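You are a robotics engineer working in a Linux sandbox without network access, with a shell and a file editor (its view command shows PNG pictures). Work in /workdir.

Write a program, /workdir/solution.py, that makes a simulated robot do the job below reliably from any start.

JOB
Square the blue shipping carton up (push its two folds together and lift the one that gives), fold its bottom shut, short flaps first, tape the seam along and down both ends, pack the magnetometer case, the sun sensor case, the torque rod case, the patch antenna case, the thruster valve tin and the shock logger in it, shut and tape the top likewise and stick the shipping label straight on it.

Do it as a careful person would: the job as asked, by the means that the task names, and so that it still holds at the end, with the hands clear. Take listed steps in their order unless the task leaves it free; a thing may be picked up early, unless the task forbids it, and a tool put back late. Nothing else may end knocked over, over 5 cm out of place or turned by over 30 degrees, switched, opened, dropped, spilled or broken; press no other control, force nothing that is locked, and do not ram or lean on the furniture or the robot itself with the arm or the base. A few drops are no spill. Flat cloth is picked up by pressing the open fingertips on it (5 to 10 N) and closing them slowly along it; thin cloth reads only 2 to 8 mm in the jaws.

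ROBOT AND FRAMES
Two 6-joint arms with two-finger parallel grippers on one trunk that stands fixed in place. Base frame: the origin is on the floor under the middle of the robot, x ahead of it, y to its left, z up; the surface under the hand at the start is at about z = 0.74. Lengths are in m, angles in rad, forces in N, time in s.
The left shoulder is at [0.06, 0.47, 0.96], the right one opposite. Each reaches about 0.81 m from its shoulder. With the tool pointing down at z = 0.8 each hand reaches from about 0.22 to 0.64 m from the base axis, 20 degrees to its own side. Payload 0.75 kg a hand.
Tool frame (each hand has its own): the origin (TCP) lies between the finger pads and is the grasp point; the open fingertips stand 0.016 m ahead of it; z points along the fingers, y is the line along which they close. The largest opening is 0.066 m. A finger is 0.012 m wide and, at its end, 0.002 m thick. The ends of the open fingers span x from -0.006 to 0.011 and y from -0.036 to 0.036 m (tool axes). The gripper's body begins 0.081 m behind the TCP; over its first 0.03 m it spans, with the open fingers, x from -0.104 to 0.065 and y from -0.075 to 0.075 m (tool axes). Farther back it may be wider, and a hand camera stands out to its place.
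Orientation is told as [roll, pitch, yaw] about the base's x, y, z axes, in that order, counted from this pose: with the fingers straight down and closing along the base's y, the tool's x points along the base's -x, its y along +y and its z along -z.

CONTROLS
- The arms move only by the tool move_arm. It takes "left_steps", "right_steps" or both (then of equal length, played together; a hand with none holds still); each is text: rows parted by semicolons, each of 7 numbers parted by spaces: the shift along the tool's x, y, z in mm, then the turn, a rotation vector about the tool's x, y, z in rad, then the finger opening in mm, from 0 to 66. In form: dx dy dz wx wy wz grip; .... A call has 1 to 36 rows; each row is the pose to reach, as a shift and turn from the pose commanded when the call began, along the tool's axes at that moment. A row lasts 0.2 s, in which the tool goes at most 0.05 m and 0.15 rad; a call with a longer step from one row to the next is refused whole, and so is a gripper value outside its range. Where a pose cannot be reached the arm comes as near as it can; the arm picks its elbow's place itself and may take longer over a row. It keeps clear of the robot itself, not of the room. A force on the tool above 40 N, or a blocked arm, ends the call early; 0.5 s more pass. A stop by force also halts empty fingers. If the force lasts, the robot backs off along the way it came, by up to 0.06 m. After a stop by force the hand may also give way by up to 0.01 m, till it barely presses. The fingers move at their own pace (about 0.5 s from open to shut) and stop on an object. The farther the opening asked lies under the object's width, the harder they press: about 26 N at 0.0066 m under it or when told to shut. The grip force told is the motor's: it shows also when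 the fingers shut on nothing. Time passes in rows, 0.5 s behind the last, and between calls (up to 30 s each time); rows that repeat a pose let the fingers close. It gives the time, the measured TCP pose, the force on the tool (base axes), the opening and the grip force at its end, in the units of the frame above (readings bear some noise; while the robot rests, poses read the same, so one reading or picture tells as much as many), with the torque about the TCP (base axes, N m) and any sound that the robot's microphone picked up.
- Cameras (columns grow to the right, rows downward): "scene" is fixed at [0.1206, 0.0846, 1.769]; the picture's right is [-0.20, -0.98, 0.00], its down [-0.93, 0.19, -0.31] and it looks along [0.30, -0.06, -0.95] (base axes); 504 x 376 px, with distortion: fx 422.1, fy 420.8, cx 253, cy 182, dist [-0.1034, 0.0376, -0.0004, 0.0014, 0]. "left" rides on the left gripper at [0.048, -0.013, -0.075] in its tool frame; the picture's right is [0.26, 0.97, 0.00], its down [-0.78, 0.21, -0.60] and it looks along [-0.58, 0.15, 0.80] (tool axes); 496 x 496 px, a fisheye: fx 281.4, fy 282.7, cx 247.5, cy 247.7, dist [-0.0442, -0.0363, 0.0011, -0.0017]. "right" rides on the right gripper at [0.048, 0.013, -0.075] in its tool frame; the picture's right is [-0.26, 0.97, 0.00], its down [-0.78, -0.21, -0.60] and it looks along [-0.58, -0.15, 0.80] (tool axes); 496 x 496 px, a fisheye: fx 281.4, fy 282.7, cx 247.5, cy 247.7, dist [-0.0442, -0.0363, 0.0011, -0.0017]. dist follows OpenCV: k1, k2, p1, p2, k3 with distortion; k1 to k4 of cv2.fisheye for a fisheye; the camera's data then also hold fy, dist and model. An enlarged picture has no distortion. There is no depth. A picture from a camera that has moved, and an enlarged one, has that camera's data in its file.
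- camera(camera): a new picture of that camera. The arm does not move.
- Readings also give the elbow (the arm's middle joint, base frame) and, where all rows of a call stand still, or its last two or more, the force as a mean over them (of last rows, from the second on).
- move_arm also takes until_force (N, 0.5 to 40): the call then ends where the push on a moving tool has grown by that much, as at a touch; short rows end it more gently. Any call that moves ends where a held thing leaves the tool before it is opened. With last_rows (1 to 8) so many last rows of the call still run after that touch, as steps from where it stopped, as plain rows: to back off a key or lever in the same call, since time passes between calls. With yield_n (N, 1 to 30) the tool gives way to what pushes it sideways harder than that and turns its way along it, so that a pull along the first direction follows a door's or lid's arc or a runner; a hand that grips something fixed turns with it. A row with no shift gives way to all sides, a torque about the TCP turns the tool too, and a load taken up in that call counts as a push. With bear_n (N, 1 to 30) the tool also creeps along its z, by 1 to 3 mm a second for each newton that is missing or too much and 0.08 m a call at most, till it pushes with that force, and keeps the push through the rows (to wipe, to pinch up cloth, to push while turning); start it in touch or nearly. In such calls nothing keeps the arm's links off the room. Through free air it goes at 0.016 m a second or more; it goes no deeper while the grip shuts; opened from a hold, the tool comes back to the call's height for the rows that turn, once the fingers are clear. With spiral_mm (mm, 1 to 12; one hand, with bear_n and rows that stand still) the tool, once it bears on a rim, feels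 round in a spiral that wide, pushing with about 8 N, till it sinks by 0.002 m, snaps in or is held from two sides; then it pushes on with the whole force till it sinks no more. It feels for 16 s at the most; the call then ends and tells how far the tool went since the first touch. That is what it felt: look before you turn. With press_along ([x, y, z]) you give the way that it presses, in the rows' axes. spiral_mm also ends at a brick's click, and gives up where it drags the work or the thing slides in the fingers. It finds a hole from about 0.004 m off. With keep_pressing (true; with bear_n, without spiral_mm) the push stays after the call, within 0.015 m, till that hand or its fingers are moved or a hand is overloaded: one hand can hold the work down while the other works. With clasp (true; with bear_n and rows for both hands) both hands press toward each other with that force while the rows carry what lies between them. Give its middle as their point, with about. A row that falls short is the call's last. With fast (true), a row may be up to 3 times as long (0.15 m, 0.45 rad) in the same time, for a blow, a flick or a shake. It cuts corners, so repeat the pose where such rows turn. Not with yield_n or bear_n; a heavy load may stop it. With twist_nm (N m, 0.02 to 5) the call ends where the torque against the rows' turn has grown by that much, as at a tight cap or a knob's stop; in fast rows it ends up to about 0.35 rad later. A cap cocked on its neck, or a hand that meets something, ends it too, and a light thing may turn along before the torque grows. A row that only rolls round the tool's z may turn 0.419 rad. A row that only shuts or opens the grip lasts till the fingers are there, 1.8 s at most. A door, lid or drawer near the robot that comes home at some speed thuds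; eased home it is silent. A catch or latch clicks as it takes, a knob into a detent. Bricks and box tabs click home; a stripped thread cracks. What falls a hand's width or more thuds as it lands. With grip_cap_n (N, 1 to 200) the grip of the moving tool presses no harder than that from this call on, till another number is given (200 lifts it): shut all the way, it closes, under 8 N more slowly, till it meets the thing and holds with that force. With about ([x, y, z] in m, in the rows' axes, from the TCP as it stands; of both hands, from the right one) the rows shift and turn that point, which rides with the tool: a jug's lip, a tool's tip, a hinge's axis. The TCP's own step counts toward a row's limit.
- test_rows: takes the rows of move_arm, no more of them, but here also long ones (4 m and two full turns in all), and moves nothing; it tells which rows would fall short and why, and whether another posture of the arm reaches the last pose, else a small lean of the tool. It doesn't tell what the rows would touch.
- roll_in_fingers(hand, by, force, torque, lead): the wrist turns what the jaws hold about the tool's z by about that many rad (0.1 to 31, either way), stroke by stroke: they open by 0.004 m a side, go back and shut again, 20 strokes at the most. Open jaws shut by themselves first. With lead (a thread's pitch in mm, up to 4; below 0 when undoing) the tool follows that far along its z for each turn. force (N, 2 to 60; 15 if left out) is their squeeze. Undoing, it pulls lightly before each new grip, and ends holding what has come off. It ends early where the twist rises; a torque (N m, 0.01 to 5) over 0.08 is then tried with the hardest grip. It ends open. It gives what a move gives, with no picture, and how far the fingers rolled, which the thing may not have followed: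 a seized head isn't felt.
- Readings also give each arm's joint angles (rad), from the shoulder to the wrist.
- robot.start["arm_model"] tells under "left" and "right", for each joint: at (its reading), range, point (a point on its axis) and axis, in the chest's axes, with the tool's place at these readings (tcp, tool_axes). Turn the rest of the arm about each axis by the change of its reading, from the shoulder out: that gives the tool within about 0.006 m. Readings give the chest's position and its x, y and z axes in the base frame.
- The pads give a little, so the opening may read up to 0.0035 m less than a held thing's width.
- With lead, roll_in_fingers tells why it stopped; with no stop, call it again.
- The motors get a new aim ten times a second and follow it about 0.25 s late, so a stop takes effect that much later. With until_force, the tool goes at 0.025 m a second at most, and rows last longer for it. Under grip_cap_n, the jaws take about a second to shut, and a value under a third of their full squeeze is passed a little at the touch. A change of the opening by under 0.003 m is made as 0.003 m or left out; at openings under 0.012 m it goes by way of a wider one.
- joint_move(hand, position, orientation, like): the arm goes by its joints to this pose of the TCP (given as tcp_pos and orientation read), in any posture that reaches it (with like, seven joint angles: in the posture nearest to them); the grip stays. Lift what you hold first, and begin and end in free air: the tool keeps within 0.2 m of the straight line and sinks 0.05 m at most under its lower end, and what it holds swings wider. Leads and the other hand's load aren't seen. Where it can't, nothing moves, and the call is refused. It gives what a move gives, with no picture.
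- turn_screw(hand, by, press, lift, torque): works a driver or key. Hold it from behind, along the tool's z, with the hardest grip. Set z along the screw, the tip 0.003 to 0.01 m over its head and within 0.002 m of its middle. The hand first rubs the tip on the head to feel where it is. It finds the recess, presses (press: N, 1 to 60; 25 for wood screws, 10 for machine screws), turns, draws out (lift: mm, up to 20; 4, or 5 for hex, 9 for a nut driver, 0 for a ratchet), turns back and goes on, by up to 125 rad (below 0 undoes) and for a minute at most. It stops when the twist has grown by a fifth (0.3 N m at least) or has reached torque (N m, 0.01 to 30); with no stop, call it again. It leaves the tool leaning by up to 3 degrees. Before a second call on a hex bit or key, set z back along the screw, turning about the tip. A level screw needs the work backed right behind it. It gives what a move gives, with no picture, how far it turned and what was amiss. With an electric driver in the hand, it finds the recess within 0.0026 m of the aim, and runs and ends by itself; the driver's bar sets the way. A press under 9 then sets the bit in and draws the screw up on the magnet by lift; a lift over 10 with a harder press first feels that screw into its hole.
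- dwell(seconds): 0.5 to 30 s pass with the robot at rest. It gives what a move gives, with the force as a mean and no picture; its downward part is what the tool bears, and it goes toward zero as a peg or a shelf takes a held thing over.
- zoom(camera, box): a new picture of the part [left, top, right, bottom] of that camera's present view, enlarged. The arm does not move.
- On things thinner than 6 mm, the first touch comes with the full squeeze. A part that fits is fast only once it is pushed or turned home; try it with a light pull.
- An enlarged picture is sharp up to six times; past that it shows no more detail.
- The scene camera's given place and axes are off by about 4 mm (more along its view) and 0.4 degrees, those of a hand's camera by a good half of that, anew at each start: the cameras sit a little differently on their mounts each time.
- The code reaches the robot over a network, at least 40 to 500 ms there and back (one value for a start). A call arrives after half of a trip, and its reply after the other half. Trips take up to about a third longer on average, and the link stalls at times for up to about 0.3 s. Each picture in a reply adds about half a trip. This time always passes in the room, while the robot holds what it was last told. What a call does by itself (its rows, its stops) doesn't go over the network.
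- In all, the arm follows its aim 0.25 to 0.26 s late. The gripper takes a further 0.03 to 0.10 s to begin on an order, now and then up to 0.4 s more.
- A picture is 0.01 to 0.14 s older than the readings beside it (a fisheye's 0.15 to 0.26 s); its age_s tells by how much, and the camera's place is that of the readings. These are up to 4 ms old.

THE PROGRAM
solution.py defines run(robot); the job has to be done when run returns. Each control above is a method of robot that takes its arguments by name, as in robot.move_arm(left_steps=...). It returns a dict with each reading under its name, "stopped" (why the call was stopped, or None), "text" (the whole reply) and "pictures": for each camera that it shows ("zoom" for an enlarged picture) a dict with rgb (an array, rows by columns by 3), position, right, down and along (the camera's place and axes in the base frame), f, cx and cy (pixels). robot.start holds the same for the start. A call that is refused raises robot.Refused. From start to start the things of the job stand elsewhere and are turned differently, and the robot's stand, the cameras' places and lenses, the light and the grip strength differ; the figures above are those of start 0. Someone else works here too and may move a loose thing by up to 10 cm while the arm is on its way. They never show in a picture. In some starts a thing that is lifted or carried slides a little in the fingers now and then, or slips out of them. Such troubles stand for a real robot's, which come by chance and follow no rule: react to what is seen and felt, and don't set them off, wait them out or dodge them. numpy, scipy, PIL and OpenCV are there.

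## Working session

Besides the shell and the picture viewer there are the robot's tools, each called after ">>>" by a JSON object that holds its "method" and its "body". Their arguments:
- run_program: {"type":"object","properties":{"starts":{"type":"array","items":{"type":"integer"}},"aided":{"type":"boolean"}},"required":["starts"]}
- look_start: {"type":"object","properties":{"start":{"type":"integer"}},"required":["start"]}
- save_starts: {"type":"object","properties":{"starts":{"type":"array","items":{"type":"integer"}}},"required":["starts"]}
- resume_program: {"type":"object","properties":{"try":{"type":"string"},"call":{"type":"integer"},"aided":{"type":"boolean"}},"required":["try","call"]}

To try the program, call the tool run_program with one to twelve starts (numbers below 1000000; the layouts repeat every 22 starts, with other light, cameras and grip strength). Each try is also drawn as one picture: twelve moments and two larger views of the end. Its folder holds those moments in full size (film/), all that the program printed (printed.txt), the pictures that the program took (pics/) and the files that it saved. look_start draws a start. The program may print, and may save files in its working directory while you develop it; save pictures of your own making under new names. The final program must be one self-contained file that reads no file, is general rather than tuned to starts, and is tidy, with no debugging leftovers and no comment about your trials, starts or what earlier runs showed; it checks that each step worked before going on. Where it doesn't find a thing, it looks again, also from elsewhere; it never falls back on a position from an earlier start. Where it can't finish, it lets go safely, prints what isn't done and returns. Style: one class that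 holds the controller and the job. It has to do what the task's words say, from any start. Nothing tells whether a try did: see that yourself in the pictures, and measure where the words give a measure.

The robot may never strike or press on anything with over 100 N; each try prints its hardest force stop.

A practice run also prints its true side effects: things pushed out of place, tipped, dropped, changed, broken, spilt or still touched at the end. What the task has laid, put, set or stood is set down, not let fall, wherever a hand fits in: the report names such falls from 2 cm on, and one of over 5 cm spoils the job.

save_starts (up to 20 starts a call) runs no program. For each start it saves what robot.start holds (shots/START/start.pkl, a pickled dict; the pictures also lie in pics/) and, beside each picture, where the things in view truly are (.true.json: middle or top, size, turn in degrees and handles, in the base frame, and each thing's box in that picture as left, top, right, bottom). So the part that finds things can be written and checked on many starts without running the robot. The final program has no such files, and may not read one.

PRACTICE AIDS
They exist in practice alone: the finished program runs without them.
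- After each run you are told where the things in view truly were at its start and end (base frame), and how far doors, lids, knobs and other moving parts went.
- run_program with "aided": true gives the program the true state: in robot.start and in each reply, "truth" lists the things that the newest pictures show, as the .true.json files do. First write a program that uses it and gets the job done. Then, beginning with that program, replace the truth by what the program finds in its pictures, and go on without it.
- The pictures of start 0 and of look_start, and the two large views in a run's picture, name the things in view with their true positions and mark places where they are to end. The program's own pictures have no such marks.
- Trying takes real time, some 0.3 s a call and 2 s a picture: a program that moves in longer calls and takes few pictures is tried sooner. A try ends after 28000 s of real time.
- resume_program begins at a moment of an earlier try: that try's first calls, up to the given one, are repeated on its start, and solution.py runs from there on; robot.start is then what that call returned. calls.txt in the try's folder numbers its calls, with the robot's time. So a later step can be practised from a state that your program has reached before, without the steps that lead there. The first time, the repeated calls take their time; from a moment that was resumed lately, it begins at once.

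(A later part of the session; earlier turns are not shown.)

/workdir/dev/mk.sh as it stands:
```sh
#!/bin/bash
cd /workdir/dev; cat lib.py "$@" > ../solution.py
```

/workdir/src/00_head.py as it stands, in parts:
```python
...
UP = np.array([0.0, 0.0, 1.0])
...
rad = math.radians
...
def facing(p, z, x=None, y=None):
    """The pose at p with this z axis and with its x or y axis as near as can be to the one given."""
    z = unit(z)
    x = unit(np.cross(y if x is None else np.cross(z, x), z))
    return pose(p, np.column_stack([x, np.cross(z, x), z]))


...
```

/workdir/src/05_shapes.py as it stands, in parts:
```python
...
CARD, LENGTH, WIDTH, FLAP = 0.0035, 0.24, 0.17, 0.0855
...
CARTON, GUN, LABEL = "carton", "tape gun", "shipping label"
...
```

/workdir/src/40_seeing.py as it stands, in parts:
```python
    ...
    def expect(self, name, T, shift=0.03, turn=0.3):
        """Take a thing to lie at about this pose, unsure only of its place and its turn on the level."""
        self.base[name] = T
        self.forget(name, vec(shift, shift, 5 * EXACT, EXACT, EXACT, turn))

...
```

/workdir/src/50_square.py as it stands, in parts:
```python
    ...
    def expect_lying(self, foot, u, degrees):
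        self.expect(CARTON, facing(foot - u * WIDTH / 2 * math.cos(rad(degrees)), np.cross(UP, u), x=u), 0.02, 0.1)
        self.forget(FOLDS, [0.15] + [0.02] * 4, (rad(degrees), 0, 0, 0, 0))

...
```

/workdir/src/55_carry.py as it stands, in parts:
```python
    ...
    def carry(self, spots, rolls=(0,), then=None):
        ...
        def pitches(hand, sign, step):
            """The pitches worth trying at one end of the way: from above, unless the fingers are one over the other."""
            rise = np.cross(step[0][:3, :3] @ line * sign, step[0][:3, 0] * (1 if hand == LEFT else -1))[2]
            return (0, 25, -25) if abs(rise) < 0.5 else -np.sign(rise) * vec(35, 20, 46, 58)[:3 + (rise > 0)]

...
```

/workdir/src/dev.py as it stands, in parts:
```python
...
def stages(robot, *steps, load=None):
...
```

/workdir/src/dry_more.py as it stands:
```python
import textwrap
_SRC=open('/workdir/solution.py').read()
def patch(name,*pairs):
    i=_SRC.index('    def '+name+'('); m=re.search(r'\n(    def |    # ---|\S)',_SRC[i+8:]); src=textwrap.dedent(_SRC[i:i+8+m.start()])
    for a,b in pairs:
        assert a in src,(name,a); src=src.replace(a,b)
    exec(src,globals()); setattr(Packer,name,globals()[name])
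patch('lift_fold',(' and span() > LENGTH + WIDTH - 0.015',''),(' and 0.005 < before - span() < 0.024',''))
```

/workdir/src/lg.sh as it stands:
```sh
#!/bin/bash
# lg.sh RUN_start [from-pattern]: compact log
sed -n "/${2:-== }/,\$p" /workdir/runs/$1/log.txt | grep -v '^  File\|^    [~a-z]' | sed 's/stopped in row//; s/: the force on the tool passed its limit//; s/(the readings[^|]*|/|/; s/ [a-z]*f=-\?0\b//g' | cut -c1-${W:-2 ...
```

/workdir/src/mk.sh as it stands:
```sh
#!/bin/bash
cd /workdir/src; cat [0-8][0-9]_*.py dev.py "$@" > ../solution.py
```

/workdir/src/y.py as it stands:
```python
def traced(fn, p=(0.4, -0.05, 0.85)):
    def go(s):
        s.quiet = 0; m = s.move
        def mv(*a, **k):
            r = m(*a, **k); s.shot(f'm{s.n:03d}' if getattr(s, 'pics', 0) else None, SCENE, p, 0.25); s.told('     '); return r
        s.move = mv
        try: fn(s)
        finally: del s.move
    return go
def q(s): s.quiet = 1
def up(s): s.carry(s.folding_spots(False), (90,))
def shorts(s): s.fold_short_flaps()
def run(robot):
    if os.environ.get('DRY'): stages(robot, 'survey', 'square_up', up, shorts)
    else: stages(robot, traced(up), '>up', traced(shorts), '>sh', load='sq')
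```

```bash
cd /workdir/src; sed -i 's/-np.sign(rise) \* vec(35, 20, 46, 58)\[:3 + (rise > 0)\]/np.sign(rise) * vec(35, 20, 46, 58)[:3 + (rise < 0)]/' 55_carry.py; ./mk.sh y.py; time WHYS=2 WHY=8 ./dry.py 0 | cut -c1-330 | head -40
```

```text
== survey
== square_up
  easiest reach the folds [0.035, 28, 0, 0, 0, 0] {'l': (0.98, [-0.7, 0.5, 1.9, -0.7, 0.6, 0.0])}
  easiest reach the folds [0.035, 28, 0, 0, 0, 0] {'r': (0.99, [0.3, 0.1, 2.4, 0.9, 0.6, -0.4])}
  easiest reach the folds [0.035, 28, 0, 0.08, 0, 1] {'l': (0.98, [-0.7, 0.5, 1.9, -0.7, 0.6, 0.0])}
  easiest reach the folds [0, 28, 0, 0.08, 0, 1] {'r': (0.99, [0.3, 0.1, 2.2, 0.7, 0.8, -0.1])}
== up
   why [  1. -35.   0.] left {'room': (0.37), 'reach': (0.163), 'bend': (0.77), 'gap': ((-0.026), 'table', 0)} || {'room': (0.37), 'reach': (0.163), 'bend': (0.77), 'gap': ((-0.026), 'table', 0)}
   why [  1. -20.   0.] left {'room': (0.25), 'reach': (0.161), 'bend': (1.03), 'gap': ((-0.03), 'table', 0)} || {'room': (0.25), 'reach': (0.161), 'bend': (1.03), 'gap': ((-0.03), 'table', 0)}
   why [  1. -46.   0.] left {'room': (0.43), 'reach': (0.155), 'bend': (0.64), 'gap': ((-0.013), 'patch ', 1)} || {'room': (0.4), 'reach': (0.155), 'bend': (0.64), 'gap': ((-0.013), 'patch ', 1)}
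   why [  1. -58.   0.] left {'room': (0.45), 'reach': (0.138), 'bend': (0.59), 'gap': ((-0.001), 'table', 0)} || {'room': (0.4), 'reach': (0.138), 'bend': (0.59), 'gap': ((-0.001), 'table', 0)}
   why [-1. 35.  0.] left {'room': (0.37), 'reach': (0.163), 'bend': (0.77), 'gap': ((-0.005), 'table', 0)} || {'room': (0.37), 'reach': (0.163), 'bend': (0.77), 'gap': ((-0.005), 'table', 0)}
   why [-1. 20.  0.] left {'room': (0.25), 'reach': (0.161), 'bend': (1.03), 'gap': ((-0.016), 'table', 0)} || {'room': (0.25), 'reach': (0.161), 'bend': (1.03), 'gap': ((-0.016), 'table', 0)}
   why [-1. 46.  0.] left {'room': (0.43), 'reach': (0.155), 'bend': (0.64), 'gap': ((-0.004), 'table', 0)} || {'room': (0.4), 'reach': (0.155), 'bend': (0.64), 'gap': ((-0.004), 'table', 0)}
   why [  1. -35.   0.] left {'room': (0.37), 'reach': (0.163), 'bend': (0.77), 'gap': ((-0.026), 'table', 0)} || {'room': (0.37), 'reach': (0.163), 'bend': (0.77), 'gap': ((-0.026), 'table', 0)}
   why [  1. -20.   0.] left {'room': (0.25), 'reach': (0.161), 'bend': (1.03), 'gap': ((-0.03), 'table', 0)} || {'room': (0.25), 'reach': (0.161), 'bend': (1.03), 'gap': ((-0.03), 'table', 0)}
   why [  1. -46.   0.] left {'room': (0.43), 'reach': (0.155), 'bend': (0.64), 'gap': ((-0.013), 'patch ', 1)} || {'room': (0.43), 'reach': (0.155), 'bend': (0.64), 'gap': ((-0.013), 'patch ', 1)}
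   why [  1. -58.   0.] left {'room': (0.45), 'reach': (0.138), 'bend': (0.59), 'gap': ((-0.001), 'table', 0)} || {'room': (0.45), 'reach': (0.138), 'bend': (0.59), 'gap': ((-0.001), 'table', 0)}
   why [-1. 35.  0.] left {'room': (0.37), 'reach': (0.163), 'bend': (0.77), 'gap': ((-0.005), 'table', 0)} || {'room': (0.37), 'reach': (0.163), 'bend': (0.77), 'gap': ((-0.005), 'table', 0)}
   why [-1. 20.  0.] left {'room': (0.25), 'reach': (0.161), 'bend': (1.03), 'gap': ((-0.016), 'table', 0)} || {'room': (0.25), 'reach': (0.161), 'bend': (1.03), 'gap': ((-0.016), 'table', 0)}
   why [-1. 46.  0.] left {'room': (0.43), 'reach': (0.155), 'bend': (0.64), 'gap': ((-0.004), 'table', 0)} || {'room': (0.43), 'reach': (0.155), 'bend': (0.64), 'gap': ((-0.004), 'table', 0)}
Traceback (most recent call last):
  File "<string>", line 1331, in stages
  File "<string>", line 1367, in up
  File "<string>", line 1187, in carry
  File "<string>", line 949, in approach
  File "<string>", line 1179, in plan
Failed: there is no way to carry the carton

dry end 0 92.59999999999998
real	0m3.073s
user	0m3.229s
sys	0m0.047s
```

```bash
cd /workdir/src; python3 - <<'E'
s=open('50_square.py').read()
s=s.replace("""        self.expect(CARTON, facing(foot - u * WIDTH / 2 * math.cos(rad(degrees)), np.cross(UP, u), x=u), 0.02, 0.1)
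""","""        middle = foot + UP * CARD + WIDTH / 2 * (UP * math.sin(rad(degrees)) - u * math.cos(rad(degrees)))
        self.expect(CARTON, facing(middle, np.cross(UP, u), x=u), 0.02, 0.1)
""")
open('50_square.py','w').write(s)
s=open('y.py').read()
s=s.replace("else: stages(robot, traced(up)","else: stages(robot, 'see_lying', traced(up)")
open('y.py','w').write(s)
E
./mk.sh y.py; time WHYS=1 WHY=8 ./dry.py 0 | cut -c1-330 | head -40
```

```text
== survey
== square_up
  easiest reach the folds [0.035, 28, 0, 0, 0, 0] {'l': (0.98, [-0.7, 0.5, 1.9, -0.7, 0.6, 0.0])}
  easiest reach the folds [0.035, 28, 0, 0, 0, 0] {'r': (0.99, [0.3, 0.1, 2.4, 0.9, 0.6, -0.4])}
  easiest reach the folds [0.035, 28, 0, 0.08, 0, 1] {'l': (0.98, [-0.7, 0.5, 1.9, -0.7, 0.6, 0.0])}
  easiest reach the folds [0, 28, 0, 0.08, 0, 1] {'r': (0.99, [0.3, 0.1, 2.2, 0.7, 0.8, -0.1])}
== up
  easiest clasp the carton [1, -35.0, 0] {'l': (0.98, [-0.6, 0.6, 1.8, -1.4, 0.8, -0.9])}
  easiest clasp the carton [1, 35.0, 0] {'r': (0.98, [0.1, 0.3, 2.4, -1.7, -0.9, 0.5])}
Traceback (most recent call last):
  File "<string>", line 1332, in stages
  File "<string>", line 1368, in up
  File "<string>", line 1192, in carry
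Failed: the hands don't hold the carton

dry end 0 108.09999999999997
real	0m1.086s
user	0m1.251s
sys	0m0.042s
```

```bash
cd /workdir/src; cat >> dry_more.py <<'E'
patch('carry',('- LENGTH - 0.016) > 0.012','- LENGTH - 0.016) > 0.12'))
E
cat > dryall.sh <<'E'
#!/bin/bash
# dryall.sh [starts]: last lines of dry runs
for s in ${@:-0 1 2 3 4 5 6 7 8 9 10 11 12 13 14 15 16 17 18 19}; do echo $s; done | OMP_NUM_THREADS=1 OPENBLAS_NUM_THREADS=1 xargs -P2 -I{} sh -c '/workdir/src/dry.py {} > /tmp/dry/out{}.txt 2>&1'
for s in ${@:-0 1 2 3 4 5 6 7 8 9 10 11 12 13 14 15 16 17 18 19}; do echo "$s: $(grep '^==' /tmp/dry/out$s.txt | tail -1) $(grep -h 'Failed\|Error\|JUMP\|^NOTE' /tmp/dry/out$s.txt | head -${N:-3} | tr '\n' ' ') $(tail -1 /tmp/dry/out$s.txt | cut -c1-16)"; done
E
chmod +x dryall.sh; time ./dryall.sh; cat /tmp/dry/out0.txt | cut -c1-200 | tail -8
```

```text
0: == shorts  dry end 0 174.89
1: == shorts  dry end 1 177.40
2: == shorts  dry end 2 175.5
3: == shorts  dry end 3 181.39
4: == shorts  dry end 4 177.99
5: == shorts  dry end 5 173.59
6: == shorts  dry end 6 179.39
7: == shorts  dry end 7 183.19
8: == shorts  dry end 8 176.29
9: == shorts  dry end 9 175.69
10: == shorts  dry end 10 174.2
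11: == shorts  dry end 11 176.1
12: == shorts  dry end 12 177.7
13: == shorts  dry end 13 182.3
14: == shorts  dry end 14 177.7
15: == shorts  dry end 15 178.9
16: == shorts  dry end 16 178.2
17: == shorts  dry end 17 181.0
18: == shorts  dry end 18 176.2
19: == shorts  dry end 19 177.3
  easiest reach the folds [0, 28, 0, 0.08, 0, 1] {'r': (0.99, [0.3, 0.1, 2.2, 0.7, 0.8, -0.1])}
== up
  easiest clasp the carton [1, -35.0, 0] {'l': (0.98, [-0.6, 0.6, 1.8, -1.4, 0.8, -0.9])}
  easiest clasp the carton [1, 35.0, 0] {'r': (0.98, [0.1, 0.3, 2.4, -1.7, -0.9, 0.5])}
== shorts
  easiest fold the short flaps 0 {'l': (0.99, [-0.6, 0.1, 2.0, -0.9, 0.8, -0.0])}
  easiest fold the short flaps 0 {'r': (0.99, [0.3, -0.0, 2.1, 0.9, 1.0, -0.1])}
dry end 0 174.89999999999998
real	0m17.855s
user	0m33.675s
sys	0m0.792s
```

>>> {"method": "resume_program", "body": {"try": "064_start0", "call": 100, "aided": true}}

```text
start 0: the program ran to its end; ended at 241 s after 46 calls; force stops 2, the hardest at 40 N; side effects: none; picture: runs/065_start0/film.png
truly, at the start (base frame, m): blue shipping carton middle [0.391, -0.018, 0.742], turned -96.0 degrees; magnetometer case middle [0.532, 0.235, 0.754], turned -41.0 degrees; blue shipping carton inside top [0.346, -0.013, 0.828], turned -96.0 degrees; sun sensor case middle [0.585, 0.082, 0.753], turned 87.0 degrees; torque rod case middle [0.401, 0.359, 0.754], turned -23.0 degrees; patch antenna case middle [0.442, 0.157, 0.751], turned 100.0 degrees; thruster valve tin middle [0.304, 0.316, 0.756], turned 8.0 degrees; shock logger middle [0.334, 0.212, 0.75], turned 44.0 degrees; shipping label middle [0.658, -0.363, 0.815], turned -92.0 degrees; blue shipping carton left wall middle [0.394, 0.017, 0.749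], turned to 2.0 degrees (shut 90.0, open 0.0); blue shipping carton left top flap middle [0.484, 0.008, 0.749], turned to 0.0 degrees (shut 90.0, open 0.0); blue shipping carton left bottom flap middle [0.305, 0.026, 0.749], turned to 0.0 degrees (shut 90.0, open 0.0); blue shipping carton back bottom flap middle [0.28, -0.177, 0.752], turned to 0.0 degrees (shut 90.0, open 0.0); blue shipping carton front bottom flap middle [0.297, -0.008, 0.742], turned to 0.0 degrees (shut 90.0, open 0.0); blue shipping carton back wall middle [0.374, -0.187, 0.752], turned to 178.0 degrees (shut 90.0, open 0.0); blue shipping carton front top flap middle [0.484, -0.027, 0.742], turned to 0.0 degrees (shut 90.0, open 0.0)
truly, at the end (base frame, m): blue shipping carton middle [0.406, -0.05, 0.742], turned -89.0 degrees; magnetometer case middle [0.532, 0.235, 0.754], turned -41.0 degrees; blue shipping carton inside top [0.361, -0.051, 0.828], turned -89.0 degrees; sun sensor case middle [0.585, 0.082, 0.753], turned 87.0 degrees; torque rod case middle [0.401, 0.359, 0.754], turned -23.0 degrees; patch antenna case middle [0.442, 0.157, 0.751], turned 100.0 degrees; thruster valve tin middle [0.304, 0.316, 0.756], turned 8.0 degrees; shock logger middle [0.334, 0.212, 0.75], turned 44.0 degrees; shipping label middle [0.658, -0.363, 0.815], turned -92.0 degrees; blue shipping carton back bottom flap middle [0.312, -0.073, 0.914], turned to 0.0 degrees (shut 90.0, open 0.0); blue shipping carton right bottom flap middle [0.318, -0.184, 0.828], turned to -0.0 degrees (shut 90.0, open 0.0); blue shipping carton back wall middle [0.406, -0.072, 0.914], turned to 97.3 degrees (shut 90.0, open 0.0); blue shipping carton right wall middle [0.408, -0.183, 0.828], turned to 82.7 degrees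 (shut 90.0, open 0.0); blue shipping carton back top flap middle [0.5, -0.07, 0.914], turned to 0.0 degrees (shut 90.0, open 0.0); blue shipping carton front bottom flap middle [0.312, -0.052, 0.743], turned to 1.1 degrees (shut 90.0, open 0.0); blue shipping carton right top flap middle [0.498, -0.182, 0.828], turned to 0.0 degrees (shut 90.0, open 0.0)
truly, parts that move: blue shipping carton left wall turns from 90 (shut) to 0 (open) degrees: 2 at the start, 2 to 135 on the way, 82.7 at the end; blue shipping carton left top flap turns from 90 (shut) to 0 (open) degrees: 0 at the start, 0 to 0 on the way, 0 at the end; blue shipping carton left bottom flap turns from 90 (shut) to 0 (open) degrees: 0 at the start, 0 to 0 on the way, 0 at the end; blue shipping carton back bottom flap turns from 90 (shut) to 0 (open) degrees: 0 at the start, 0 to 0 on the way, 0 at the end; blue shipping carton front bottom flap turns from 90 (shut) to 0 (open) degrees: 0 at the start, 0 to 1.1 on the way, 1.1 at the end; blue shipping carton back wall turns from 90 (shut) to 0 (open) degrees: 178 at the start, 45 to 178 on the way, 97.3 at the end; blue shipping carton front top flap turns from 90 (shut) to 0 (open) degrees: 0 at the start, 0 to 0.2 on the way, 0.2 at the end; blue shipping carton back top flap turns from 90 (shut) to 0 (open) degrees: 0 at the start, 0 to 0 on the way, 0 at the end
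```

```bash
cd /workdir/src; ./lg.sh 065_start0; ls ../runs/065_start0; tail -30 ../runs/064_start0/log.txt | cut -c1-200
```

```text
== see_lying
 [101] fit carton scene 0.81 [ 0.376 -0.112 0.828] 83.8 [93. 0. 1. -1. 1.] 
 truth ([0.38, -0.114, 0.742], -96.0, 0) lw=91 bw=89 rw=91
== go
 easiest clasp the carton [1, -35.0, 0] {'l': (0.98, [-0.6, 0.6, 1.8, -1.5, 0.8, -0.9])}
 easiest clasp the carton [1, 35.0, 0] {'r': (0.98, [0.1, 0.3, 2.4, -1.7, -0.9, 0.5])}
 [105] fit carton left 0.79 [ 0.374 -0.111 0.828] 83.3 [92. 0. 2. -1. 1.] [ 0.3 0.1 -0.2 -1. 1.7 -0. ]
 [107] fit carton right 0.95 [ 0.374 -0.111 0.829] 83.2 [92. 0. 2. -1. 1.] [ 0.1 0.4 -0.6 1. 1.7 2.2]
[108] t=191 mv | l [0.377 0.014 0.832] e[ 7 5 -1] F[-3 11 3] g55.7 | r [ 0.347 -0.235 0.828] e[ 1 -4 -3] F[-4 -8 1] g55.7 truth ([0.383, -0.101, 0.746], -97.0, 2) lw=78 bw=102 rw=78
[110] t=198 mv | l [0.344 0.078 0.92 ] e[-1 0 0] F[ 2 -1 1] g55.7 | r [ 0.362 -0.161 0.956] e[17 -3 37] F[ 7 -2 37] g49.6 truth ([0.395, -0.053, 0.745], -93.0, 3) lw=86 bw=94 rw=86
[112] t=200 STOP 3 (right hand) at 40 N | l [0.345 0.078 0.912] e[-1 0 25] F[ 3 -2 -2] g55.7 | r [ 0.366 -0.162 0.959] e[20 -3 73] F[4 0 5] g54.6
[114] t=202 mv | l [0.345 0.078 0.912] e[0 0 0] F[ 0 0 -1] g55.7 | r [ 0.364 -0.161 0.958] e[0 0 0] F[-2 1 0] g49.3 truth ([0.397, -0.053, 0.742], -93.0, 0) lw=86 bw=94 rw=86
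[116] t=204 STOP 8 (right hand) at 40 N | l [0.349 0.083 0.895] e[ -1 -35 10] F[ 1 0 -2] g55.7 | r [ 0.364 -0.165 0.958] e[14 33 73] F[ 0 1 -1] g53.2
[118] t=206 mv | l [0.349 0.083 0.895] e[0 0 0] F[ 1 1 -2] g55.7 | r [ 0.365 -0.165 0.957] e[0 0 0] F[0 0 0] g49.3 truth ([0.397, -0.053, 0.742], -93.0, 0) lw=85 bw=95 rw=85
 [123] fit carton scene 0.37 [ 0.354 -0.051 0.876] 90.7 [91. -3. 8. -2. 8.] 
 [125] fit carton scene 0.38 [ 0.399 -0.051 0.876] 91.0 [90. -2. 8. -1. 5.] 
 [126] fit carton scene 0.05 [ 0.21 -0.055 0.876] 90.9 [90. -0. -3. -1. 1.] 
 [128] fit carton scene 0.37 [ 0.399 -0.051 0.876] 90.7 [90. -2. 8. -3. 1.] 
 [129] fit carton scene 0.06 [ 0.205 -0.056 0.876] 92.6 [90. 0. -3. -1. 1.] 
 [136] fit carton scene 0.14 [ 0.431 -0.051 0.876] 90.3 [90. 0. 2. 5. -1.] 
 [137] fit carton scene 0.16 [ 0.534 -0.049 0.876] 92.1 [90. -2. 8. 1. -2.] 
 [138] fit carton scene 0.06 [ 0.206 -0.059 0.876] 94.5 [90. -0. -3. -1. 1.] 
 [139] fit carton scene 0.09 [0.783 0.169 0.876] 66.1 [89. 0. 2. -1. 1.] 
 [144] fit carton right 0.15 [ 0.356 -0.131 0.876] 91.6 [90. 2. 2. -1. 1.] [ 0. 0.3 -0.7 1. 1.5 2.2]
 [146] fit carton right 0.15 [0.416 0.027 0.876] 90.9 [90. 0. 0. -1. 1.] [ 0. 0.4 -0.5 1.1 1.8 2.3]
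Traceback (most recent call last): ~~~~^^^ ~~^^^ ~~~~~~~^^^^^^^^^^^^^^^^^^^^^^^^^^^^^^^
<run_path>.Failed: the carton is nowhere to be seen

[146] t=241 end | l [0.148 0.609 1.042] e[-3 -2 -1] F[1 0 0] g55.7 | r [ 0.222 -0.212 1.002] e[-1 0 -3] F[1 0 2] g56.3calls.txt
f0101_carton.png
f0105_carton.png
f0107_carton.png
f0123_carton.png
f0125_carton.png
f0126_carton.png
f0128_carton.png
f0129_carton.png
f0136_carton.png
f0137_carton.png
f0138_carton.png
f0139_carton.png
f0144_carton.png
f0146_carton.png
film
film.png
log.txt
pics
printed.txt
solution.py
  [76] fit carton left 1.00 [ 0.378 -0.099  0.74 ] 84.2 [18. -0.  0.  0.  0.] [ 0.2 -0.  -0.1 -1.   1.7 -0. ]
  [78] fit carton right 0.97 [ 0.377 -0.099  0.74 ] 83.9 [18. -0.  0.  0.  1.] [ 0.2  0.3 -0.4  1.   1.6  2.1]
[79] t=133 mv | l [0.366 0.12  0.744] e[1 0 1] F[-4  3  3] g0.0 | r [ 0.356 -0.294  0.784] e[ 0 -2 -1] F[2 0 3] g35.8
      truth ([0.391, -0.019, 0.742], -96.0, 0) lw=15 ltf=0 lbf=0 bbf=0 fbf=0 bw=165 ftf=0 btf=0 rw=15 rbf=-0 rtf=-0
[81] t=134 mv | l [0.365 0.101 0.748] e[4 3 1] F[-3  5  4] g0.0 | r [ 0.358 -0.276  0.786] e[ 1 -2 -1] F[-4 -4  2] g36.4
      truth ([0.391, -0.017, 0.742], -96.0, 0) lw=16 ltf=0 lbf=0 bbf=0 fbf=0 bw=164 ftf=0 btf=0 rw=15 rbf=-0 rtf=-0
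[83] t=141 mv | l [0.359 0.029 0.756] e[ 8  8 -1] F[2 8 5] g0.0 | r [ 0.363 -0.21   0.905] e[ 9  2 16] F[-6 -7 18] g39.5
      truth ([0.382, -0.094, 0.742], -96.0, 0) lw=86 ltf=0 lbf=0 bbf=0 fbf=0 bw=94 ftf=0 btf=0 rw=86 rbf=-0 rtf=-0
[85] t=144 mv | l [0.37  0.166 0.901] e[ 0 -2 -1] F[ 4 -2 -1] g0.0 | r [ 0.363 -0.209  0.905] e[ 9  3 16] F[-6 -5 18] g39.5
      truth ([0.382, -0.094, 0.742], -96.0, 0) lw=86 ltf=0 lbf=0 bbf=0 fbf=0 bw=94 ftf=0 btf=0 rw=86 rbf=-0 rtf=-0
[88] t=153 mv | l [0.369 0.168 0.902] e[-1  0  0] F[ 3 -1 -3] g0.0 | r [ 0.379 -0.099  0.857] e[10  6 23] F[-5 -8 19] g38.1
      truth ([0.387, -0.101, 0.742], -96.0, 0) lw=135 ltf=0 lbf=0 bbf=0 fbf=0 bw=45 ftf=0 btf=0 rw=135 rbf=-0 rtf=0
[90] t=157 mv | l [0.369 0.168 0.902] e[-2  1  0] F[ 3 -1 -1] g0.0 | r [ 0.362 -0.188  0.9  ] e[1 3 6] F[4 5 3] g36.4
      truth ([0.38, -0.113, 0.742], -97.0, 0) lw=106 ltf=0 lbf=0 bbf=0 fbf=0 bw=74 ftf=0 btf=0 rw=106 rbf=-0 rtf=0
[92] t=159 mv | l [0.369 0.168 0.902] e[-2  1  0] F[ 2 -2 -2] g0.0 | r [ 0.363 -0.215  0.906] e[-1  1  0] F[4 3 0] g35.8
      truth ([0.38, -0.114, 0.742], -96.0, 0) lw=95 ltf=0 lbf=0 bbf=0 fbf=0 bw=85 ftf=0 btf=0 rw=95 rbf=-0 rtf=0
[94] t=161 mv | l [0.369 0.168 0.902] e[-2  1  0] F[ 2 -1 -2] g0.0 | r [ 0.36  -0.245  0.976] e[1 0 0] F[ 0  1 -3] g35.8
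      truth ([0.38, -0.114, 0.742], -96.0, 0) lw=91 ltf=0 lbf=0 bbf=0 fbf=0 bw=89 ftf=0 btf=0 rw=91 rbf=-0 rtf=0
[96] t=163 mv | l [0.372 0.197 0.973] e[ 0 -1  1] F[ 0  0 -4] g0.0 | r [ 0.361 -0.245  0.977] e[1 0 1] F[-1 -1 -4] g35.8
      truth ([0.38, -0.114, 0.742], -96.0, 0) lw=91 ltf=0 lbf=0 bbf=0 fbf=0 bw=89 ftf=0 btf=0 rw=91 rbf=-0 rtf=0
  [100] fit carton scene 0.82 [ 0.376 -0.111  0.74 ] 83.7 [92.  0.  1. -0.  1.] 
  [100] fit carton scene 0.83 [ 0.376 -0.111  0.74 ] 83.8 [92.  0.  0. -0.  1.] 
  [100] fit carton scene 0.49 [ 0.374 -0.128  0.74 ] 84.0 [81.  0.  0. -1.  0.] 
  [100] fit carton scene 0.43 [ 0.375 -0.142  0.74 ] 85.4 [72.  0.  1. -1.  0.] 
  [100] fit carton scene 0.24 [ 0.368 -0.192  0.74 ] 84.4 [21.  0.  0. -0.  0.] 
  [100] fit carton scene 0.26 [ 0.367 -0.196  0.74 ] 84.2 [ 7. -0.  0. -0.  0.] 
 truth ([0.38, -0.114, 0.742], -96.0, 0) lw=91 ltf=0 lbf=0 bbf=0 fbf=0 bw=89 ftf=0 btf=0 rw=91 rbf=-0 rtf=0
== >sq
checkpoint sq call 100
[100] t=171 end | l [0.152 0.61  1.043] e[ 1 -1  0] F[2 2 3] g0.0 | r [ 0.15  -0.61   1.043] e[-1  1 -1] F[ 2 -2  1] g35.8
```

View /workdir/runs/065_start0/film.png

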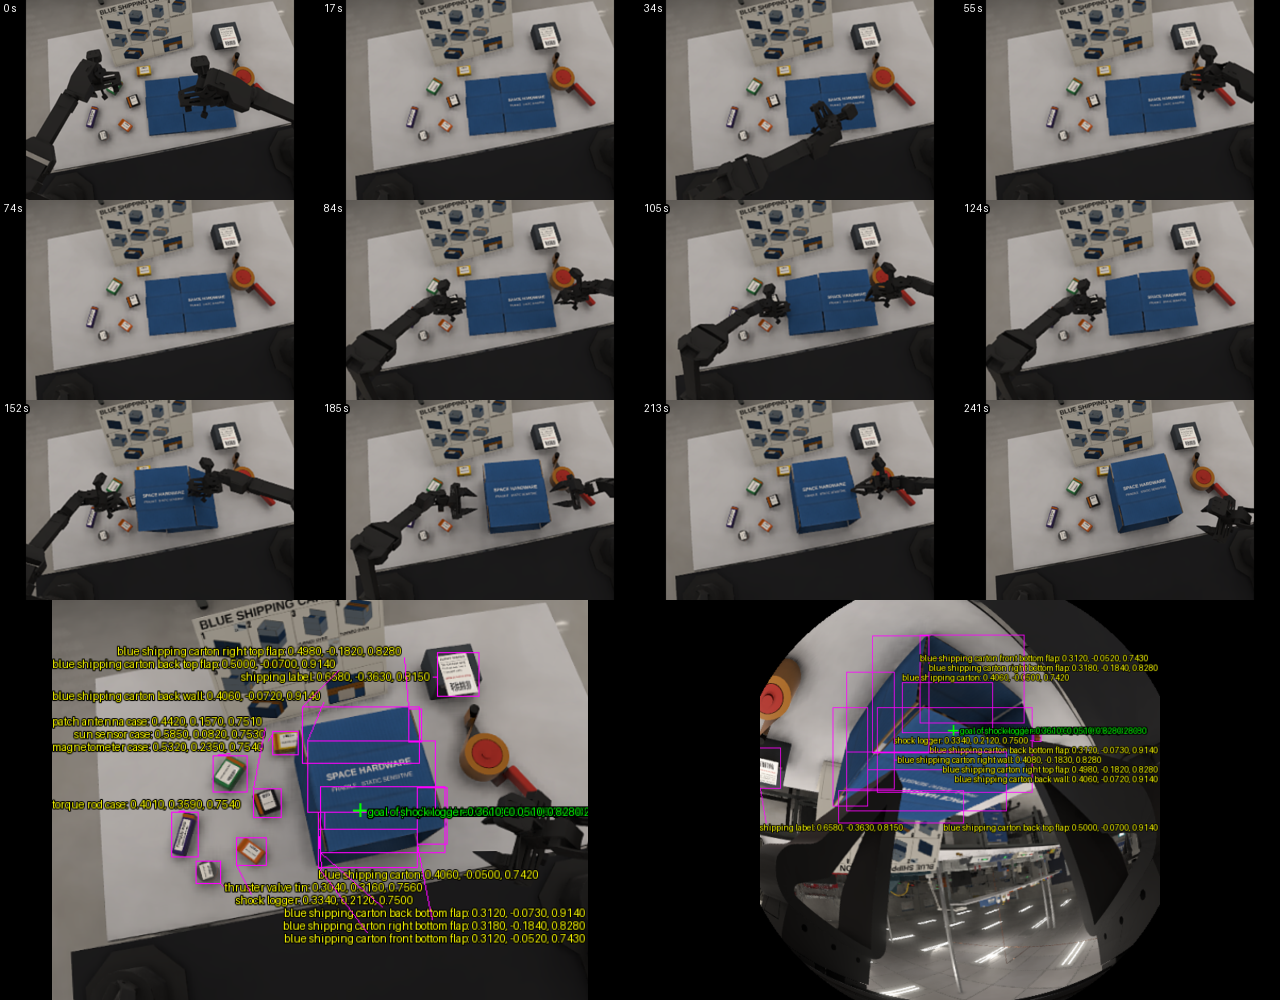

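```bash
cd /workdir; grep -ln -i "clasp\|stand" dev/*.py src/old/*.py; for f in x1 x2; do echo "## $f"; cat src/old/$f.py; done
```

```text
## x1
def run(robot):
    s = Dev(robot); d = pickle.load(open('/workdir/runs/035_start2/d5.pkl', 'rb')); s.n = d['n']; s.truth = d['truth']; s.scene = d['scene']
    for h in HANDS: s.sent[h] = backed(pose(*d['cmd'][h]), -TIP); s.grip[h] = d['grip'][h] / 1000
    s.calibration[:12] = np.radians([1.4, -0.5, 0.2, -4.1, -0.3, -1.0, -0.4, 0, -0.2, -0.4, 1.6, 1.5])
    C = vec(0.388, -0.035, 0.927); ex = heading(rad(-36)); eb = np.cross(UP, ex); u = -ex
    s.move({RIGHT: (s.aim(RIGHT), 0.04)}, rest=2); s.move({RIGHT: shifted(s.aim(RIGHT), UP * 0.06)}); s.show()
    def W(h, phi, out=0):
        n, lean = (-eb, 25) if h == LEFT else (eb, 0)
        t = rad(np.interp(phi, [0, 90], [40, 30])); f = rad(phi); z = (n * math.sin(t) - UP * math.cos(t)) * math.cos(rad(lean)) - u * math.sin(rad(lean))
        dd = n * math.sin(f) + UP * math.cos(f); m = -n * math.cos(f) + UP * math.sin(f)
        return facing(C - n * 0.087 + u * 0.03 + dd * np.interp(phi, [0, 90], [0.065, 0.05]) + m * (0.004 + out), z, x=u)
    for h in HANDS:
        s.move({h: shifted(s.aim(h), UP * (1.06 - s.aim(h)[2, 3]) + unit(SHOULDER[h] - C) * 0.06)})
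        s.swing(h, shifted(W(h, 0, 0.07), UP * 0.05), 0); s.show(); s.move({h: W(h, 0, 0.03)}); s.show()
    s.move({h: [W(h, f) for f in range(0, 46, 5)] for h in HANDS}, speed=0.05); s.rep('a')
    s.move({h: [W(h, f) for f in range(50, 91, 5)] + [W(h, 90, -0.008)] for h in HANDS}, speed=0.05); s.rep('b'); s.save('d6')
    R = facing(C, -UP * math.cos(rad(40)) - u * math.sin(rad(40)), x=u); T0 = s.aim(LEFT); t1 = C + u * 0.06; t1[2] = T0[2, 3]
    def S(t):
        Q = blend(T0, R, t); Q[:3, 3] = T0[:3, 3] + (t1 - T0[:3, 3]) * t + UP * 0.033 * t * abs(Q[2, 1]); return Q, OPEN * t
    s.move({RIGHT: shifted(s.aim(RIGHT), -u * 0.1)}, speed=0.05); s.rep('c')
    s.move({LEFT: [S(t) for t in np.linspace(0.1, 1, 10)]}, speed=0.05); s.show(); s.move({RIGHT: shifted(s.aim(RIGHT), UP * 0.1 - eb * 0.08)}); s.rep('s'); s.save('d7')
## x2
ROLLER=vec(0.137,-0.05,0)
def run(robot):
    s = Dev(robot); s.load('/workdir/runs/037_start2/d7.pkl')
    G = upright((0.442, -0.338, 0.769), rad(5))
    s.H = facing((-0.05, -0.018, -0.017), -UP, x=(1, 0, 0)); T = G @ s.H
    s.move({RIGHT: shifted(s.aim(RIGHT), vec(0, -0.1, 0.02))})
    near = vec(0.3, 0, 2, 0, 1, -2.8); print(solve(RIGHT, T, near))
    s.swing(RIGHT, backed(T, 0.2), 0.05, near); s.move({RIGHT: backed(T, 0.06)}); s.show(); s.shot('h0', RIGHT)
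    s.move({RIGHT: T}, speed=0.05); s.show(); s.set_grip({RIGHT: 0}, grip_cap_n=10); s.shot('h1', RIGHT); s.rep('a', G[:3, 3]); s.save('g0')
    nose = apply(G, (0.145, -0.05, -0.029)); pad = backed(T, TIP)[:3, 3]
    def A(b): return shifted(T, apply(turned(pose(), G[:3, 1] * rad(b), nose), pad) - pad)
    s.move({RIGHT: [A(b) for b in (10, 20)]}, speed=0.05); s.rep(None, G[:3, 3])
    s.move({RIGHT: [A(b) for b in (30, 38)]}, speed=0.05); s.rep('b', G[:3, 3]);  s.set_grip({RIGHT: 0}, grip_cap_n=200); s.show()
    s.move({RIGHT: shifted(A(38), UP * 0.1)}, speed=0.05); s.shot('h2', RIGHT); s.rep('c', G[:3, 3]); s.call('dwell', seconds=5); s.rep(None, G[:3, 3]); s.save('g1')
```

```bash
cd /workdir; for i in 1 2 3 4 5 6 7 8 9 10 11 12 13; do echo "## e$i $(wc -l < dev/e$i.py)"; done | tr '\n' ' '; ls runs | tr '\n' ' '; for i in 6 7 8 9; do echo; echo "## e$i"; cut -c1-260 dev/e$i.py | tail -25; done
```

```text
## e1 18 ## e2 22 ## e3 20 ## e4 17 ## e5 14 ## e6 20 ## e7 21 ## e8 10 ## e9 28 ## e10 10 ## e11 20 ## e12 21 ## e13 30 002_start7 003_start7 004_start7 005_start0 006_start0 007_start0 008_start0 009_start0 010_start2 011_start2 012_start2 013_start2 014_start2 015_start2 016_start2 017_start2 018_start2 019_start2 020_start2 021_start2 022_start2 023_start2 024_start2 025_start2 026_start2 027_start2 028_start2 029_start2 030_start2 031_start2 032_start2 033_start2 034_start2 035_start2 036_start2 036_start5 036_start9 037_start2 038_start2 039_start2 040_start2 041_start2 042_start2 043_start2 044_start2 045_start2 046_start2 047_start2 048_start2 049_start2 050_start2 051_start2 052_start2 053_start17 054_start13 054_start17 054_start2 054_start4 054_start7 054_start9 055_start0 055_start3 055_start5 055_start9 056_start3 056_start5 056_start8 057_start3 057_start5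 057_start8 058_start5 058_start9 059_start5 060_start5 061_start5 062_start9 063_start0 063_start14 063_start7 063_start9 064_start0 064_start14 064_start7 065_start0 
## e6
def camat(h, P, d, along, up):
    g = 1 if h == 'right' else -1
    a = unit([-0.575, -0.154 * g, 0.803]); dn = unit([-0.776, -0.208 * g, -0.595])
    a2 = unit(a * math.cos(rad(22)) - dn * math.sin(rad(22)))
    Rc = frame(a2, y=dn); Rw = frame(along, y=-np.asarray(up, float)); R = Rw @ Rc.T
    return np.asarray(P) - unit(along) * d - R @ V(0.048, 0.013 * g, -0.075), R
def run(robot):
    s = Base(robot)
    s.go(right=((0.25,-0.2,1.1),DOWN))
    p=s.view(None,V(0.44,-0.34,0.77),0.17); g=s.truth['red tape gun']; print(g)
    a=rad(g['yaw']); gx=V(math.cos(a),math.sin(a),0); gy=np.cross(UP,gx); G=V(*g['centre'])
    N=G+gx*0.115-gy*0.03; N[2]=0.79
    w=camat("right",N,0.14,-UP+gx*0.3,-gx); s.go(right=w); s.settle(right=w); s.show()
    p=s.hview('right','a',N,0.05); Image.fromarray(ortho(p,N,gx,0.79,0.06,0.06,0.00025)).save('a2.png')
    N2=G+gx*0.0; N2[2]=0.79
    w=camat('right',N2,0.25,-UP+gx*0.2,-gx); s.go(right=w); s.settle(right=w); p=s.snap('right'); Image.fromarray(ortho(p,G,gx,0.79,0.18,0.1,0.0005)).save('b.png')
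    N[2]=0.77
    w=camat('right',N,0.16,-UP-gy*0.9+gx*0.3,-gx); s.go(right=w); s.settle(right=w); s.hview('right','c',N,0.06)
    w=camat('right',N,0.16,-UP+gy*0.9+gx*0.3,-gx); s.go(right=w); s.settle(right=w); s.hview('right','d',N,0.06)
    N=G-gx*0.06; w=camat('right',N,0.18,-UP-gy*0.9,-gx); s.go(right=(w[0]+UP*0.05,w[1])); s.go(right=w); s.settle(right=w); s.hview('right','e',N,0.11)

## e7
def run(robot):
    s = Base(robot); s.load('/workdir/runs/017_start2/c4.pkl')
    c=s.truth['carton']; a=rad(c['yaw']); ex=hor(a); et=np.cross(UP,ex)
    C=V(*c['centre']); C[2]=0.827; M0=np.column_stack([ex,et,UP])
    def W(C,M,back=0,be=15):
        z=unit(V(-0.64,0.766,0)); n=V(0,0,1); R=frame(z*math.cos(rad(be))-n*math.sin(rad(be)),y=-n)
        return at(C+M@(V(0.013,-0.105,0.087)-R[:,2]*back),M@R)
    w=W(C,M0,0.07); print(ik_all('right',*w))
    s.go(right=(s.cmd['right'][0]+UP*0.1,None)); s.jm('right',w[0]+UP*0.08,w[1],0); s.go(right=w,grips={'right':50}); s.settle(right=w); s.show(); print(qread(s.last,'right'))
    s.snap('right','a')
    off=s.cmd['right'][0]-w[0]; w=W(C,M0); s.go(right=(w[0]+off,w[1]),step=0.02); s.settle(right=w); s.go(right=s.cmd['right'],grips={'right':0},hold=3); s.show()
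    s.view('b',C,0.25); s.state()
    C1=V(0.38,-0.03,0); ex1=V(0,-1,0); M1=np.column_stack([ex1,-UP,np.cross(ex1,-UP)])
    def P(t):
        c=C+(C1-C)*t; c[2]=0.74+0.087*math.cos(t*math.pi/2)+0.136*math.sin(t*math.pi/2)+0.04*min(1,t*5)
        return W(c,slerp(M0,M1,t))
    s.track(lambda h,t:P(t/2),12,['right']); s.show(); s.view('c',C,0.25); s.state()
    s.track(lambda h,t:P(0.5+t/2),12,['right']); s.show(); s.view('d',C,0.25); s.state()
    w=W(V(*C1[:2],0.876),M1,0,0); s.go(right=w,step=0.01,turn=0.05); s.show(); s.view('e',C,0.25); s.state()
    s.go(right=w,grips={'right':50},hold=3); s.go(right=W(V(*C1[:2],0.876),M1,0.1,0)); s.go(right=((0.3,-0.3,1.1),None)); s.view('f',C,0.25); s.state(); s.parts(('wall','flap'))
    s.save('d1')

## e8
def run(robot):
    s = Base(robot)
    def probe(P,R=DOWN):
        p0,R0=s.cmd['right']
        rows='; '.join(' '.join(f'{v:.3f}' for v in [*(R0.T@(V(*p)-p0)*1000),*logr(R0.T@R),66]) for p in P)
        r=robot.test_rows(right_steps=rows); return r['text']
    s.jm('right',V(0.2,-0.15,1.0),DOWN)
    for x in (0.0,0.12,0.16,0.19,0.22):
        print(x,probe([(x,-0.15,z) for z in (1.0,0.96,0.92,0.9,0.88,0.86,0.85,0.84,0.83,0.82,0.8,0.78,0.76)])[:420])
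    print(probe([(0.0,y,1.0) for y in (-0.1,0,0.1)])[:400])

## e9
    ex=-np.cross(UP,unit(s.truth['carton left bottom flap']['axis'])); n={'left':ex,'right':-ex}; eb=np.cross(UP,ex)
    def rep(name=None): s.view(name,C,0.2); s.state(f"{s.last['time']:.0f}"); return s.joints()
    R=frame(-UP,y=-ex)
    for h in HANDS: s.travel(h,*at(H0[h]+UP*0.11,R),g=50)
    s.settle(**{h:at(H0[h]+UP*0.11,R) for h in HANDS})
    s.go(**{h:(s.cmd[h][0]-UP*0.06,R) for h in HANDS}); s.go(**s.cmd,grips={'left':0,'right':0},hold=3); s.show(); rep()
    C=V(0.38,-0.02,0.923); ex=V(0,-1,0); n={'left':ex,'right':-ex}; R=DOWN; H={h:C-n[h]*0.122 for h in HANDS}
    w={h:(V(*H[h][:2],s.pose(h)[0][2]+0.004),R) for h in HANDS}; s.go(**w,step=0.01); s.show(); rep('a')
    s.go(left=(s.cmd['left'][0]-UP*0.018,R),step=0.01); s.show(); rep()
    s.go(right=s.cmd['right'],grips={'right':40},hold=2); s.go(right=(s.cmd['right'][0]+UP*0.08,R)); rep(); s.save('d2')
    def W(h,phi,r,out=0):
        t=rad(np.interp(phi,[0,60,135],[45,35,24])); f=rad(phi); R=frame(n[h]*math.sin(t)-UP*math.cos(t),x=n[h])
        d=n[h]*math.sin(f)+UP*math.cos(f); m=-n[h]*math.cos(f)+UP*math.sin(f)
        return at(H[h]+d*r+m*(0.004+out),R)
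    h='right'; w=W(h,0,0.065,0.04); s.travel(h,*w,g=30); s.settle(right=w); off=s.cmd[h][0]-w[0]
    def A(a,b,r0,r1,out=0):
        def f(h,t): p,R=W(h,a+(b-a)*t,r0+(r1-r0)*t,out); return p+off*0.5,R
        s.track(f,max(2,int(abs(b-a)/4)),['right'])
    rep(); s.go(right=W(h,0,0.065),step=0.01); rep()
    A(0,12,0.065,0.065); s.show(); rep(); A(12,30,0.065,0.065); s.show(); rep('b'); A(30,60,0.065,0.065); s.show(); j=rep('c')
    if j['right bottom flap']<30: return
    A(60,90,0.065,0.055); s.show(); rep('d')
    A(90,10,0.055,0.06); rep('e'); A(10,110,0.06,0.045); s.show(); rep()
    A(110,140,0.045,0.04); s.show(); rep('f'); s.call('dwell',seconds=15); rep()
    A(140,30,0.04,0.06); s.show(); rep('g'); s.call('dwell',seconds=10); rep(); s.save('d3')
```

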